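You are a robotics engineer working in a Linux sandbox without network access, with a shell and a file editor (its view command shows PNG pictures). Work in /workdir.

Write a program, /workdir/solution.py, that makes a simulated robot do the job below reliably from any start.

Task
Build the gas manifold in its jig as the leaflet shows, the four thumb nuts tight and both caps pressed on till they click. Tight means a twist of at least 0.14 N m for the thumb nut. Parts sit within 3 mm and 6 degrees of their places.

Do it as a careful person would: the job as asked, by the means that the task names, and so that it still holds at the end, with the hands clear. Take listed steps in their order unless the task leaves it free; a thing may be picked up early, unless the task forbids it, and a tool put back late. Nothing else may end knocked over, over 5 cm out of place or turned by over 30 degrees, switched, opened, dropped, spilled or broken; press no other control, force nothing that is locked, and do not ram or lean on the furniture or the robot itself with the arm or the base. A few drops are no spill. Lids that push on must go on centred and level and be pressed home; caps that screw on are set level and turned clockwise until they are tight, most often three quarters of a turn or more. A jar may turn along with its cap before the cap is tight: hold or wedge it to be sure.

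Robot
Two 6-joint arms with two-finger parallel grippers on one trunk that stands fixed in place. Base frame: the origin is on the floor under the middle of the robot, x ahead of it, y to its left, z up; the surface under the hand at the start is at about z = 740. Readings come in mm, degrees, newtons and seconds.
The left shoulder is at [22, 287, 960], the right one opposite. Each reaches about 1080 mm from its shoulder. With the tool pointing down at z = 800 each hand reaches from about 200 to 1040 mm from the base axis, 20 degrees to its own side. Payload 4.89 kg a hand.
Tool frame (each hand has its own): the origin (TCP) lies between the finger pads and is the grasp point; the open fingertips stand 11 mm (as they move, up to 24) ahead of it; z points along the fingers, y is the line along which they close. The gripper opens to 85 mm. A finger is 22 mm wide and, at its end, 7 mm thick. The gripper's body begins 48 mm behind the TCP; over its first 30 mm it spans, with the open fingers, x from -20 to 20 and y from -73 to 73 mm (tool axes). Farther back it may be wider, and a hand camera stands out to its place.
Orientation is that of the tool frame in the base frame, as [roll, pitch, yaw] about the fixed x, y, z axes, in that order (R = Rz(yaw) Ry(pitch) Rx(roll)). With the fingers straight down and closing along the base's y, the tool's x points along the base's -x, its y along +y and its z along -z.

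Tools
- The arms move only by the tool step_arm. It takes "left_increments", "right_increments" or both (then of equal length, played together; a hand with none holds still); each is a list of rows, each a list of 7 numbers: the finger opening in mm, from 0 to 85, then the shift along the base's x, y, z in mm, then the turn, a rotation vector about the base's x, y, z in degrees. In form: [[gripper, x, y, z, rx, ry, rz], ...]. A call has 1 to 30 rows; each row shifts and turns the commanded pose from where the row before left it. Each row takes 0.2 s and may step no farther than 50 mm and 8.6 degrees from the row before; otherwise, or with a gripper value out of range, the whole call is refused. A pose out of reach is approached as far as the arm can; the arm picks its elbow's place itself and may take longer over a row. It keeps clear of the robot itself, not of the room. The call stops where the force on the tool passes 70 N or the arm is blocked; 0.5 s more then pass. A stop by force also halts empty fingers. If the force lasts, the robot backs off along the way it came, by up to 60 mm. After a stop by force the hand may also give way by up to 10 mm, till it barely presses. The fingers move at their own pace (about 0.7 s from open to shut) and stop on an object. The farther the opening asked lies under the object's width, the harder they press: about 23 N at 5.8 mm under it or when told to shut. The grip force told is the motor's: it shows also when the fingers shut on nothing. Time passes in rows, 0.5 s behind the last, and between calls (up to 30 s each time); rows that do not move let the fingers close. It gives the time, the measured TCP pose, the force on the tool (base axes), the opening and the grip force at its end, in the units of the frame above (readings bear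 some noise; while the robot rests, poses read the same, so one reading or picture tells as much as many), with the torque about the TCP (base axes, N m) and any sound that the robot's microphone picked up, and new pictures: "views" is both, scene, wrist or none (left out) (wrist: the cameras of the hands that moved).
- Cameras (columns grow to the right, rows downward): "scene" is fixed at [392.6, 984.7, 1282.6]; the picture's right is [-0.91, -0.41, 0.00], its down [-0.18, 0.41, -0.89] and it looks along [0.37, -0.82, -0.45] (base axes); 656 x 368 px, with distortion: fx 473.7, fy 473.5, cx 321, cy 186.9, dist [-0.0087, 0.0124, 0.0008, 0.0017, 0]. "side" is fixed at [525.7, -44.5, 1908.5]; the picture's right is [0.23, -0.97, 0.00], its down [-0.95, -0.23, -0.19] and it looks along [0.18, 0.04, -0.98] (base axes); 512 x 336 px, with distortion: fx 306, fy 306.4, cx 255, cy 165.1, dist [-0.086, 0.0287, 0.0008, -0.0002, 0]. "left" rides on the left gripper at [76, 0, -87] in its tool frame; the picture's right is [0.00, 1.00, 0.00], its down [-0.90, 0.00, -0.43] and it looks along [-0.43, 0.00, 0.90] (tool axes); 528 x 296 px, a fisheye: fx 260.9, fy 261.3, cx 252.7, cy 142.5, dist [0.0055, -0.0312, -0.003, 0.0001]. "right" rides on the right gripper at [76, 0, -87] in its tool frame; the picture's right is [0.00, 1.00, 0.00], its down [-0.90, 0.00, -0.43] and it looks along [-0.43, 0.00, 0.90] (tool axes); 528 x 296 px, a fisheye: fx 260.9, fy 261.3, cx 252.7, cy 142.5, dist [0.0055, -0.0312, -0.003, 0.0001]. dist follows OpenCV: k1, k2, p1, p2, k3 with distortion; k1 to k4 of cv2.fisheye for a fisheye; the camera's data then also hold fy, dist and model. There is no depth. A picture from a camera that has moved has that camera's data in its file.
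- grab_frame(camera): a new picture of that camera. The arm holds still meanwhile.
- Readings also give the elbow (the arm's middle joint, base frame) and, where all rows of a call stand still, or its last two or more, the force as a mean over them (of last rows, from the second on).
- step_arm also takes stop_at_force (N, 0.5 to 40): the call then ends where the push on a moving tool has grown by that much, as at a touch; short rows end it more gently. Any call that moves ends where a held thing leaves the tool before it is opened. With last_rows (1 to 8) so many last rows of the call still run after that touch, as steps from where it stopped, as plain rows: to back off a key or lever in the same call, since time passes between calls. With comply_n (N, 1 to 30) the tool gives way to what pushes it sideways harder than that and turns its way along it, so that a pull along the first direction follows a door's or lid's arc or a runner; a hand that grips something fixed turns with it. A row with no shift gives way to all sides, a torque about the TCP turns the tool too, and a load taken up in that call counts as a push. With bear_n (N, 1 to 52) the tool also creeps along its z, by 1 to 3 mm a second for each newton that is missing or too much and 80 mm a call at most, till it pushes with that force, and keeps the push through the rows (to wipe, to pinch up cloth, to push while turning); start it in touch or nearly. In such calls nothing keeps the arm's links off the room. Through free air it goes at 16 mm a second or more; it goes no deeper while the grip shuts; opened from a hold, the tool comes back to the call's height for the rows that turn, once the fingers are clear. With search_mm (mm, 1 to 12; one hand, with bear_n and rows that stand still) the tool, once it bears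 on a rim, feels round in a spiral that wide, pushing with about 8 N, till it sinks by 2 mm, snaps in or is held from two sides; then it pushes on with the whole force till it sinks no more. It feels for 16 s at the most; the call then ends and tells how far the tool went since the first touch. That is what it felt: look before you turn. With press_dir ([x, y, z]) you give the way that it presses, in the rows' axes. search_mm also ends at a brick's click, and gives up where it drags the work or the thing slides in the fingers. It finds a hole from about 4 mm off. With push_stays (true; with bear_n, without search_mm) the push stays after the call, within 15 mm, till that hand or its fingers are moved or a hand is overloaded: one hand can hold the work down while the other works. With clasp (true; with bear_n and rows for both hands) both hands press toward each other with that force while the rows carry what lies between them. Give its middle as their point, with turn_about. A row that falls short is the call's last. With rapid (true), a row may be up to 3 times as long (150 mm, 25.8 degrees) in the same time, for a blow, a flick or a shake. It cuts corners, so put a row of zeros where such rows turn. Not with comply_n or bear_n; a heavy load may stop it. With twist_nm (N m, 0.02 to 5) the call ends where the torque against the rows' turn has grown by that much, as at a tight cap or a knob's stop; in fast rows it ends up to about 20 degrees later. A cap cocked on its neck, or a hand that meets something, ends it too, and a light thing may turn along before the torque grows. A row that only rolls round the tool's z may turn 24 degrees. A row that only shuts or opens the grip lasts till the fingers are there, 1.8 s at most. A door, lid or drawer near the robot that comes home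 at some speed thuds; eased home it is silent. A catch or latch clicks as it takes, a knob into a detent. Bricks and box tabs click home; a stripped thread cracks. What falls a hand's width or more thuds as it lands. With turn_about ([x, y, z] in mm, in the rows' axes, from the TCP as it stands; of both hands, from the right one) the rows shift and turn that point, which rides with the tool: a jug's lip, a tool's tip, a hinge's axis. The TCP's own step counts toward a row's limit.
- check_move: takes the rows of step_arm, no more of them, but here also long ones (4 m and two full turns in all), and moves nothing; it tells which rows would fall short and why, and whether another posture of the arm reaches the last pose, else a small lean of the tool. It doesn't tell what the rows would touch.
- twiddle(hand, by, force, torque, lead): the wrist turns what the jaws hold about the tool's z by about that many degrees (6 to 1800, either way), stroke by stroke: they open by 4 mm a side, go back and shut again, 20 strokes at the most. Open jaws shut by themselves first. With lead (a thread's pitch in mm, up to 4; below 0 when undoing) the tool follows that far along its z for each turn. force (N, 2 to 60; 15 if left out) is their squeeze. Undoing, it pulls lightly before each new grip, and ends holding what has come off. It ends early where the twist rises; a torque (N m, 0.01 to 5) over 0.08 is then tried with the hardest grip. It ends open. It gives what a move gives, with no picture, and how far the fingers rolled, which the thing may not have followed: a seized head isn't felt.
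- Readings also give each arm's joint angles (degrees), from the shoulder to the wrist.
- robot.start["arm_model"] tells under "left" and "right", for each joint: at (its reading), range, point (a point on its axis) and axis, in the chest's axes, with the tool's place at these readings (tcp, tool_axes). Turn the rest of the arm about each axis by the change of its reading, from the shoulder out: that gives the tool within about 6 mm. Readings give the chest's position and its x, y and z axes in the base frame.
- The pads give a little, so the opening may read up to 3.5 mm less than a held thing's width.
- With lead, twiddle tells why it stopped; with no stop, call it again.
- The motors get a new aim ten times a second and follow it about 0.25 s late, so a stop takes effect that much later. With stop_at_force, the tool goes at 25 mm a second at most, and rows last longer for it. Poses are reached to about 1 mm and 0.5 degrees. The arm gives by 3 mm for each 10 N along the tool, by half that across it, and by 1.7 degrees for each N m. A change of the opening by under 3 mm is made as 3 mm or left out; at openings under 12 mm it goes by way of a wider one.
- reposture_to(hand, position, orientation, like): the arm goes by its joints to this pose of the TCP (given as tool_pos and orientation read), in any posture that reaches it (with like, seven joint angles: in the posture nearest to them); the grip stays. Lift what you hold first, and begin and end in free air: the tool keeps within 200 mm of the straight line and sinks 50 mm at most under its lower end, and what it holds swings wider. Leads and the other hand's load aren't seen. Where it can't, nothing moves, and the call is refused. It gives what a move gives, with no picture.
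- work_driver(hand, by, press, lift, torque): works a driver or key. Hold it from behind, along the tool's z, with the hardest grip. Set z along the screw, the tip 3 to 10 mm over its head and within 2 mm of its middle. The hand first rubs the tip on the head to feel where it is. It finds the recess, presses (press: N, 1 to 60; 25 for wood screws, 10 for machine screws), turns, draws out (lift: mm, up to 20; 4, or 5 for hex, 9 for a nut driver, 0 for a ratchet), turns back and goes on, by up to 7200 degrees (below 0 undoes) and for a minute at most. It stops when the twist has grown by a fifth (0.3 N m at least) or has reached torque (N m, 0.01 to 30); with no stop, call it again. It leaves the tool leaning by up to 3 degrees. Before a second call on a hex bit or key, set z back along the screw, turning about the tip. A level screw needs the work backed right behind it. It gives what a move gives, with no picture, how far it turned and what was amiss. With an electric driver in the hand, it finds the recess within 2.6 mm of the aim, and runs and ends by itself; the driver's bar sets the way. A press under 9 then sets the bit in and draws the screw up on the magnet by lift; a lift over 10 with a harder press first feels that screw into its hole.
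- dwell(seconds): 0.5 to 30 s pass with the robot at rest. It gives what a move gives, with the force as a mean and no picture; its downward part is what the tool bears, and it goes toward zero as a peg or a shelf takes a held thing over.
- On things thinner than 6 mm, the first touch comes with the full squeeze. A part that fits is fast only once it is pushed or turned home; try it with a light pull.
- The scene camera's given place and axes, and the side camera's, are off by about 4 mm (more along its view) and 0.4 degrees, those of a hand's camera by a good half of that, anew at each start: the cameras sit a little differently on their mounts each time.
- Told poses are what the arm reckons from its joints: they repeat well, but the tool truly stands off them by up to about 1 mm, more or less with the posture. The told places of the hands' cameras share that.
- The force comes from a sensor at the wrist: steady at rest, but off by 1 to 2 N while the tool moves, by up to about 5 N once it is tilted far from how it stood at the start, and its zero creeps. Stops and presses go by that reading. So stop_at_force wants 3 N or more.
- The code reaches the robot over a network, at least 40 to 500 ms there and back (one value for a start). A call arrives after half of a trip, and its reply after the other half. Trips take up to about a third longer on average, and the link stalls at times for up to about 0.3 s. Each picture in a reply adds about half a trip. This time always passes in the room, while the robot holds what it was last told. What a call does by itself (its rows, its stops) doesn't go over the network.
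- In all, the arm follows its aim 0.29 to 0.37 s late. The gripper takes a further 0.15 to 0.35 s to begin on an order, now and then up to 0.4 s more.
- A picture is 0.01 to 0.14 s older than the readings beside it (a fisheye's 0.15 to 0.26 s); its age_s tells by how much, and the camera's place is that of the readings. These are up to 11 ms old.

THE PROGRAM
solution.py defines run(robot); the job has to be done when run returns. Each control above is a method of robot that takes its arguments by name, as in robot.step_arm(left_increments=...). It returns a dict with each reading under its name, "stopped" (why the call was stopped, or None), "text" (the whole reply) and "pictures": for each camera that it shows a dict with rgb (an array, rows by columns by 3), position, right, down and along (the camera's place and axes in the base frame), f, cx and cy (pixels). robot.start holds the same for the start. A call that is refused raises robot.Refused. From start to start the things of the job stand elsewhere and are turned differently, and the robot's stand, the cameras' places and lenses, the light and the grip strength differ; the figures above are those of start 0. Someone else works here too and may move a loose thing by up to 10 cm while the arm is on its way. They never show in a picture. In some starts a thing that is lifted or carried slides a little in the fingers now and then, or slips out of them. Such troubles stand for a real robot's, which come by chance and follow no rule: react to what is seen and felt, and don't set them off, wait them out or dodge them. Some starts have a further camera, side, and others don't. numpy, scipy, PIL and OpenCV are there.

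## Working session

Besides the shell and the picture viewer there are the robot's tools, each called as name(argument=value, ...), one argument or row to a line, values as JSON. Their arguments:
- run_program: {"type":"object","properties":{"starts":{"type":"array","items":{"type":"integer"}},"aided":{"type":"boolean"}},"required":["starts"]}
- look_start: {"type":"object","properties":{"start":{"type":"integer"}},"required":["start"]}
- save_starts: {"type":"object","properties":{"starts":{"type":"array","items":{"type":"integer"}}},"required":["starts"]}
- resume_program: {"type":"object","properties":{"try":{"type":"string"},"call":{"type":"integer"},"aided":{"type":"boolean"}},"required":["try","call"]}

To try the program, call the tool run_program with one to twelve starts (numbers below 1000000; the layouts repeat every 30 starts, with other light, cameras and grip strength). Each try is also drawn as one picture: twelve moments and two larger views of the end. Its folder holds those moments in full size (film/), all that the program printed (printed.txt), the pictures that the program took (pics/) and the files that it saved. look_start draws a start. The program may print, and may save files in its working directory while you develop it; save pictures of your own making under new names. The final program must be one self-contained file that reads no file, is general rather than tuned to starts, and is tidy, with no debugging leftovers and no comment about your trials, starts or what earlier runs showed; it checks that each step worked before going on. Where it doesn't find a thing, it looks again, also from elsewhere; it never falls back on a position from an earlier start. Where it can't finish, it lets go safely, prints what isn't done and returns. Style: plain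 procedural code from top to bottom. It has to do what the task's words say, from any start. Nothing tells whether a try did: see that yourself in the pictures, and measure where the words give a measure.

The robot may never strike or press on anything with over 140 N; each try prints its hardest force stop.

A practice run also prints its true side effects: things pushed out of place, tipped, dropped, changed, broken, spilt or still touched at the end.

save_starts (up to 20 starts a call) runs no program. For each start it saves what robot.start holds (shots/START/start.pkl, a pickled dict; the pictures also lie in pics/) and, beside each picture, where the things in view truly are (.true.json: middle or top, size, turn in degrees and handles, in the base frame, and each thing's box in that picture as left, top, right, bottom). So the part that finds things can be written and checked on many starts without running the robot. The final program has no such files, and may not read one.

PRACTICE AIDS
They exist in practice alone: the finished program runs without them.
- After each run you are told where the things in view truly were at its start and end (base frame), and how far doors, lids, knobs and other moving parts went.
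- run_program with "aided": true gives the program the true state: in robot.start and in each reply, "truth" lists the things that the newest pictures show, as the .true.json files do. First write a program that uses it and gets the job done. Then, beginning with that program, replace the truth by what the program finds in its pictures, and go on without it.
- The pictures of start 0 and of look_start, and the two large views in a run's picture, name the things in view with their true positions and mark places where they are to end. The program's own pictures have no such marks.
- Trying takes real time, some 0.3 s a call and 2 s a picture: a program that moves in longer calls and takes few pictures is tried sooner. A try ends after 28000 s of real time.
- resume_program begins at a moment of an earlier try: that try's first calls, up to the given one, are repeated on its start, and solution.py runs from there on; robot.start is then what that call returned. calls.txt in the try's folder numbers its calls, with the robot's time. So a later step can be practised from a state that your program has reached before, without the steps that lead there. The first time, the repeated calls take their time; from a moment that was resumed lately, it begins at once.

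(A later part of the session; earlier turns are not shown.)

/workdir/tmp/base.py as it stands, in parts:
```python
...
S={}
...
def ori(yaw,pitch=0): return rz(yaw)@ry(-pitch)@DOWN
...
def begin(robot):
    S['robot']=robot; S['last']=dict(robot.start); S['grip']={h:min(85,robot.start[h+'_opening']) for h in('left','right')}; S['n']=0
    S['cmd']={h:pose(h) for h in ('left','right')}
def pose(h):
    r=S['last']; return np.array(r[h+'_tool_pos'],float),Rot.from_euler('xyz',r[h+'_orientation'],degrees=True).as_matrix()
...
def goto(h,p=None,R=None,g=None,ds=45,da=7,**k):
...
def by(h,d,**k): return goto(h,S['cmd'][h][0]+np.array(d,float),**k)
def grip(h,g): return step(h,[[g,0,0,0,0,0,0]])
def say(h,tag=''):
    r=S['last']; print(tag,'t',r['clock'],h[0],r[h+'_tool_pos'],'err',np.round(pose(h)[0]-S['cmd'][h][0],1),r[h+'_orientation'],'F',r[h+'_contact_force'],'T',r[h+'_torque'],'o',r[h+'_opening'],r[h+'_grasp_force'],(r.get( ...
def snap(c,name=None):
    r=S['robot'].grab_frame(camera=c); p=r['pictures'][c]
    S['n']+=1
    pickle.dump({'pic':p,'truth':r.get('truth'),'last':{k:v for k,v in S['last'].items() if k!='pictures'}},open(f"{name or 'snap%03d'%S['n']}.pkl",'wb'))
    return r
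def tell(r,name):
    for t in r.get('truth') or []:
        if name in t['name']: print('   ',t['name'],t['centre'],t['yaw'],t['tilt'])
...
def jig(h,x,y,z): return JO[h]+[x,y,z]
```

```bash
cd /workdir; tail -2 runs/009_start0/calls.txt; cat tmp/base.py > solution.py; cat >> solution.py <<'E'
def run(robot):
    begin(robot)
    h='left'
    c=np.array([913,133,0])
    goto(h,c+[0,0,850],ori(93),36)
    goto(h,c+[0,0,770],ds=25); say(h,'down'); grip(h,0); say(h,'shut')
    r=by(h,[0,0,85],ds=15); say(h,'lift')
    if r['stopped']: return
    T=jig(h,0,-13.5,33.3+30)
    goto(h,T+[0,0,50],ori(90),ds=25); goto(h,T+[0,0,20],ds=15); say(h,'over'); r=snap(h,'pipe_over'); tell(r,'manif')
    goto(h,T-[0,0,2],ds=1.5,stop_at_force=10); say(h,'in');  r=snap(h,'pipe_in'); tell(r,'manif')
    grip(h,36); by(h,[0,0,70]); r=snap(h,'pipe_done'); tell(r,'manif');tell(r,'seal')
    for h,k,(x,y,a),pit in(('left',0,(689.85,64.2,52.2),0),('right',3,(930,-370,107),0),('right',2,(683,-322,62),0),('right',1,(948,-194,95),15)):
        if k==3: goto('left',[600,400,950],ori(0))
        yaw=a-90; c=np.array([x,y,0.])+([.8,.3,0] if h=='right' else 0)
        R=ori(yaw,pit); off=R[:,2]*17
        S['cmd'][h]=pose(h)
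        goto(h,c+[0,0,850]-off,R,34); goto(h,c+[0,0,780]-off); snap(h,f'sad{k}_hover')
        S['cmd'][h]=pose(h)
        goto(h,c+[0,0,756]-off,ds=10); say(h,'down'); grip(h,0); say(h,'shut'); snap(h,f'sad{k}_shut'); e=R.T@(c+[0,0,756]-pose(h)[0]); e[1]=0
        r=by(h,[0,0,90],ds=20)
        if r['stopped']: say(h,'lost'); continue
        R=ori(0,pit); T=jig(h,0,112.5-75*k,38+16)-R@e
        goto(h,T+[0,0,45],R); S['cmd'][h]=pose(h); goto(h,T+[0,0,19],ds=10); say(h,'over'); snap(h,f'sad{k}_over')
        goto(h,T-[0,0,2],ds=1.5,stop_at_force=6); say(h,'in'); print('left to go',pose(h)[0][2]-T[2]); snap(h,f'sad{k}_in')
        grip(h,34); by(h,[0,0,50]); r=snap(h,f'sad{k}_done')
    tell(r,'saddle')
E
```

```text
99 172.0 s step_arm
100 173.4 s step_arm
```

```bash
cd /workdir; cat tmp/base.py; echo ------; sed -n '/^def run/,$p' solution.py; ls runs; cat src/a_geom.py
```

```text
import numpy as np, cv2, pickle, json, time
from scipy.spatial.transform import Rotation as Rot
S={}
DOWN=np.diag([-1.,1.,-1.]); UP=np.array([0,0,1.])
def rz(d): return Rot.from_euler('z',d,degrees=True).as_matrix()
def ry(d): return Rot.from_euler('y',d,degrees=True).as_matrix()
def rx(d): return Rot.from_euler('x',d,degrees=True).as_matrix()
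def ori(yaw,pitch=0): return rz(yaw)@ry(-pitch)@DOWN
def tip(g): return np.interp(g,[0,10,20,30,40,60,85],[23.7,24,24.1,23.3,22.1,18.7,10.5])
def begin(robot):
    S['robot']=robot; S['last']=dict(robot.start); S['grip']={h:min(85,robot.start[h+'_opening']) for h in('left','right')}; S['n']=0
    S['cmd']={h:pose(h) for h in ('left','right')}
def pose(h):
    r=S['last']; return np.array(r[h+'_tool_pos'],float),Rot.from_euler('xyz',r[h+'_orientation'],degrees=True).as_matrix()
def step(h,rows,**k):
    rows=np.array(rows,float)
    r=S['robot'].step_arm(**{h+'_increments':rows.tolist()},**k); S['last'].update(r); S['grip'][h]=rows[-1][0]
    p,R=S['cmd'][h]
    if r['stopped'] or 'bear_n' in k or 'comply_n' in k:
        d=rows[0,1:4]
        if 'stop_at_force' in k and 'bear_n' not in k and np.linalg.norm(d)>0: p=p+d*((pose(h)[0]-p)@d)/(d@d)
        else: p,R=pose(h)
    else:
        for w in rows: p=p+w[1:4]; R=Rot.from_rotvec(w[4:],degrees=True).as_matrix()@R
    S['cmd'][h]=p,R
    return r
def swing(R):
    z=R[:,2]; ax=np.cross(-UP,z); s=np.linalg.norm(ax); v=ax/(s+1e-12)*np.degrees(np.arctan2(s,-z[2]))
    Q=Rot.from_rotvec(-v,degrees=True).as_matrix()@R; return v,np.degrees(np.arctan2(-Q[0,1],Q[1,1]))
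def ik(h,p,R):
    m=1 if h=='left' else -1
    M=np.diag([1,m,1]); R=M@R@M; z=R[:,2]; W=M@p-242*z-[60,420,960]
    head=np.arctan2(W[1],W[0])+np.arcsin(134/np.hypot(*W[:2])); u=np.array([np.cos(head),np.sin(head),0]); n=np.cross(UP,u)
    a=np.cross(z,n); a/=np.linalg.norm(a); P=W-100*a; r,t=P@u,P[2]; L=np.hypot(r,t)
    q3=np.arccos(np.clip((L*L-425**2-392.2**2)/(2*425*392.2),-1,1)); q2=np.arctan2(r,t)-np.arctan2(392.2*np.sin(q3),425+392.2*np.cos(q3))
    return np.degrees([-head,q2,q3,q2+q3-np.arctan2(-a[2],a@u),np.arccos(-z@n),np.arctan2(np.cross(-a,R[:,0])@-z,-a@R[:,0])]),817.2-L
def goto(h,p=None,R=None,g=None,ds=45,da=7,**k):
    p0,R0=S['cmd'][h]; p=p0 if p is None else np.array(p,float); R=R0 if R is None else R; g=S['grip'][h] if g is None else g
    v0,y0=swing(R0); v1,y1=swing(R)
    m=1 if h=='left' else -1
    dq=m*(ik(h,p,R)[0][5]-ik(h,p0,R0)[0][5]); y1+=360*np.round((dq-(y1-y0))/360)
    if abs(ik(h,p,R)[0][5])>173 or ik(h,p,R)[1]<2: print('LIMIT',ik(h,p,R))
    n=int(max(1,np.ceil(np.linalg.norm(p-p0)/ds),np.ceil((np.linalg.norm(v1-v0)+abs(y1-y0))/da)))
    rows=[];Rp=R0
    for i in range(1,n+1):
        Q=Rot.from_rotvec(v0+(v1-v0)*i/n,degrees=True).as_matrix()@ori(y0+(y1-y0)*i/n)
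        rows.append([g,*((p-p0)/n),*Rot.from_matrix(Q@Rp.T).as_rotvec(degrees=True)]); Rp=Q
    for i in range(0,n,30):
        r=step(h,rows[i:i+30],**k)
        if r['stopped']: break
    return r
def by(h,d,**k): return goto(h,S['cmd'][h][0]+np.array(d,float),**k)
def grip(h,g): return step(h,[[g,0,0,0,0,0,0]])
def say(h,tag=''):
    r=S['last']; print(tag,'t',r['clock'],h[0],r[h+'_tool_pos'],'err',np.round(pose(h)[0]-S['cmd'][h][0],1),r[h+'_orientation'],'F',r[h+'_contact_force'],'T',r[h+'_torque'],'o',r[h+'_opening'],r[h+'_grasp_force'],(r.get('stopped') or '')[:40],[l for l in r['text'].split('\n') if not l.startswith(('left','right','chest','clock','stopped in'))])
def snap(c,name=None):
    r=S['robot'].grab_frame(camera=c); p=r['pictures'][c]
    S['n']+=1
    pickle.dump({'pic':p,'truth':r.get('truth'),'last':{k:v for k,v in S['last'].items() if k!='pictures'}},open(f"{name or 'snap%03d'%S['n']}.pkl",'wb'))
    return r
def tell(r,name):
    for t in r.get('truth') or []:
        if name in t['name']: print('   ',t['name'],t['centre'],t['yaw'],t['tilt'])
def dirv(a): return np.array([np.cos(np.radians(a)),np.sin(np.radians(a)),0])
JO={'left':np.array([804.1,111.9,740]),'right':np.array([805.9,112.4,740])}
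def jig(h,x,y,z): return JO[h]+[x,y,z]
------
def run(robot):
    begin(robot)
    h='left'
    c=np.array([913,133,0])
    goto(h,c+[0,0,850],ori(93),36)
    goto(h,c+[0,0,770],ds=25); say(h,'down'); grip(h,0); say(h,'shut')
    r=by(h,[0,0,85],ds=15); say(h,'lift')
    if r['stopped']: return
    T=jig(h,0,-13.5,33.3+30)
    goto(h,T+[0,0,50],ori(90),ds=25); goto(h,T+[0,0,20],ds=15); say(h,'over'); r=snap(h,'pipe_over'); tell(r,'manif')
    goto(h,T-[0,0,2],ds=1.5,stop_at_force=10); say(h,'in');  r=snap(h,'pipe_in'); tell(r,'manif')
    grip(h,36); by(h,[0,0,70]); r=snap(h,'pipe_done'); tell(r,'manif');tell(r,'seal')
    for h,k,(x,y,a),pit in(('left',0,(689.85,64.2,52.2),0),('right',3,(930,-370,107),0),('right',2,(683,-322,62),0),('right',1,(948,-194,95),15)):
        if k==3: goto('left',[600,400,950],ori(0))
        yaw=a-90; c=np.array([x,y,0.])+([.8,.3,0] if h=='right' else 0)
        R=ori(yaw,pit); off=R[:,2]*17
        S['cmd'][h]=pose(h)
        goto(h,c+[0,0,850]-off,R,34); goto(h,c+[0,0,780]-off); snap(h,f'sad{k}_hover')
        S['cmd'][h]=pose(h)
        goto(h,c+[0,0,756]-off,ds=10); say(h,'down'); grip(h,0); say(h,'shut'); snap(h,f'sad{k}_shut'); e=R.T@(c+[0,0,756]-pose(h)[0]); e[1]=0
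        r=by(h,[0,0,90],ds=20)
        if r['stopped']: say(h,'lost'); continue
        R=ori(0,pit); T=jig(h,0,112.5-75*k,38+16)-R@e
        goto(h,T+[0,0,45],R); S['cmd'][h]=pose(h); goto(h,T+[0,0,19],ds=10); say(h,'over'); snap(h,f'sad{k}_over')
        goto(h,T-[0,0,2],ds=1.5,stop_at_force=6); say(h,'in'); print('left to go',pose(h)[0][2]-T[2]); snap(h,f'sad{k}_in')
        grip(h,34); by(h,[0,0,50]); r=snap(h,f'sad{k}_done')
    tell(r,'saddle')
003_start1
004_start0
005_start0
006_start0
007_start0
008_start0
009_start0
import cv2
import numpy as np
from scipy import ndimage
from scipy.spatial.transform import Rotation

UP = np.array([0.0, 0.0, 1.0])
HANDS = ("left", "right")


# ---------------------------------------------------------------- poses

def turn(vector):
    """Rotation matrix of a rotation vector in degrees."""
    return cv2.Rodrigues(np.radians(np.asarray(vector, float)))[0]


def turn_vector(matrix):
    return Rotation.from_matrix(matrix).as_rotvec(degrees=True)


def pose(position=(0, 0, 0), rotation=None):
    result = np.eye(4)
    result[:3, 3] = position
    if rotation is not None:
        result[:3, :3] = rotation
    return result


def yawed(degrees, position=(0, 0, 0)):
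    return pose(position, turn([0, 0, degrees]))


def inverse(p):
    return pose(-p[:3, :3].T @ p[:3, 3], p[:3, :3].T)


def apply(p, points):
    return np.asarray(points, float) @ p[:3, :3].T + p[:3, 3]


def shifted(p, shift):
    return pose(p[:3, 3] + shift, p[:3, :3])


def unit(v):
    return v / (np.linalg.norm(v, axis=-1, keepdims=True) + 1e-12)


def angle(a, b):
    return np.degrees(np.arccos(np.clip(unit(a) @ unit(b), -1, 1)))


def distance(a, b):
    return float(np.linalg.norm(np.subtract(a, b)))


# ---------------------------------------------------------------- shapes

def solid(low, high):
    """Convex body between two matching polygons."""
    return np.array([low, high], float)


def extrude(outline, axis, start, end):
    return solid(np.insert(np.array(outline, float), axis, start, 1),
                 np.insert(np.array(outline, float), axis, end, 1))


def box(x, y, z):
    return extrude([(x[0], y[0]), (x[1], y[0]), (x[1], y[1]), (x[0], y[1])], 2, *z)


def circle(centre, radius, sides=20):
    a = 2 * np.pi * (np.arange(sides) + 0.5) / sides
    return np.array(centre, float) + radius * np.c_[np.cos(a), np.sin(a)]


def rod(axis, centre, start, end, radius, end_radius=None, sides=20):
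    """Cylinder or cone along a coordinate axis."""
    return solid(np.insert(circle(centre, radius, sides), axis, start, 1),
                 np.insert(circle(centre, end_radius or radius, sides), axis, end, 1))


def samples_along(length):
    return max(1, int(round(length / 2.0)))


def shape(solids, rings=()):
    """Edge samples and face planes of a set of convex bodies.

    rings are holes or marks on level faces: (x, y, z, radius, +1 if facing up else -1).
    """
    rows, planes, starts = [], [], []
    for low, high in solids:
        n = len(low)
        after = (np.arange(n) + 1) % n
        cap = np.cross(low[1] - low[0], low[2] - low[1])
        lid = np.cross(high[1] - high[0], high[2] - high[1])
        normals = unit(np.vstack([np.cross(low[after] - low, high - low), cap, lid]))
        on_face = np.vstack([low, low[0], high[0]])
        middle = (low.mean(0) + high.mean(0)) / 2
        normals *= np.sign(((on_face - middle) * normals).sum(1))[:, None]
        starts.append(len(planes))
        planes += list(np.c_[normals, (normals * on_face).sum(1)])
        for i in range(n):
            for a, b, other in ((low[i], low[after[i]], n), (high[i], high[after[i]], n + 1),
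                                (low[i], high[i], (i - 1) % n)):
                count = samples_along(distance(a, b))
                sharp = normals[i] @ normals[other] < 0.6
                rows += [np.r_[a + (b - a) * (k + 0.5) / count, unit(b - a), normals[i], normals[other], sharp]
                         for k in range(count)]
    for x, y, z, radius, side in rings:
        for u, v in circle((0, 0), 1.0):
            rows.append(np.r_[x + radius * u, y + radius * v, z, -v, u, 0, side * UP, side * UP, 1])
    rows = np.array(rows)
    return {"solids": solids, "corners": np.vstack([s.reshape(-1, 3) for s in solids]),
            "planes": np.array(planes), "starts": np.array(starts), "points": rows[:, :3],
            "along": rows[:, 3:6], "face1": rows[:, 6:9], "face2": rows[:, 9:12], "sharp": rows[:, 12] > 0}


def hidden(body, points, eye):
    """Which points the body hides from the eye (all in the body's frame)."""
    normals, offsets = body["planes"][:, :3], body["planes"][:, 3] - 0.15
    height = points @ normals.T - offsets
    rate = unit(eye - points) @ normals.T
    rate[np.abs(rate) < 1e-9] = 1e-9
    crossing = -height / rate
    enter = np.maximum.reduceat(np.where(rate < 0, crossing, 0), body["starts"], 1)
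    leave = np.minimum.reduceat(np.where(rate > 0, crossing, 1e6), body["starts"], 1)
    return (np.maximum(enter, 0) < leave).any(1)


def visible_edges(body, where, eye, blockers=()):
    """Indices of the body's edge samples that show from the eye."""
    local = apply(inverse(where), eye)
    towards = local - body["points"]
    front1 = (towards * body["face1"]).sum(1) > 0
    front2 = (towards * body["face2"]).sum(1) > 0
    index = np.flatnonzero((front1 != front2) | (front1 & body["sharp"]))
    index = index[~hidden(body, body["points"][index], local)]
    for other, its_pose in blockers:
        back = inverse(its_pose)
        index = index[~hidden(other, apply(back @ where, body["points"][index]), apply(back, eye))]
    return index


# ---------------------------------------------------------------- cameras

def project(view, points):
    q = (np.asarray(points, float) - view["pose"][:3, 3]) @ view["pose"][:3, :3]
    radius = np.hypot(q[..., 0], q[..., 1]) + 1e-9
    theta = np.arctan2(radius, q[..., 2])
    bent = theta * np.polyval(view["bend"], np.minimum(theta, 1.4) ** 2)
    return q[..., :2] * (bent / radius)[..., None] * view["focal"] + view["centre"]


def rays(view, pixels):
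    m = (np.asarray(pixels, float) - view["centre"]) / view["focal"]
    bent = np.hypot(m[..., 0], m[..., 1]) + 1e-9
    theta = bent
    for _ in range(8):
        theta = bent / np.polyval(view["bend"], np.minimum(theta, 1.4) ** 2)
    local = np.concatenate([m * (np.sin(theta) / bent)[..., None], np.cos(theta)[..., None]], -1)
    return local @ view["pose"][:3, :3].T


def at_height(view, pixels, z):
    """The points at height z that these pixels show."""
    d = rays(view, pixels)
    eye = view["pose"][:3, 3]
    return eye + d * ((z - eye[2]) / np.minimum(d[..., 2], -0.05))[..., None]


def pick_pixels(image, pixels):
    pixels = pixels.astype(np.float32)
    return cv2.remap(image, pixels[..., 0], pixels[..., 1], cv2.INTER_LINEAR)
```

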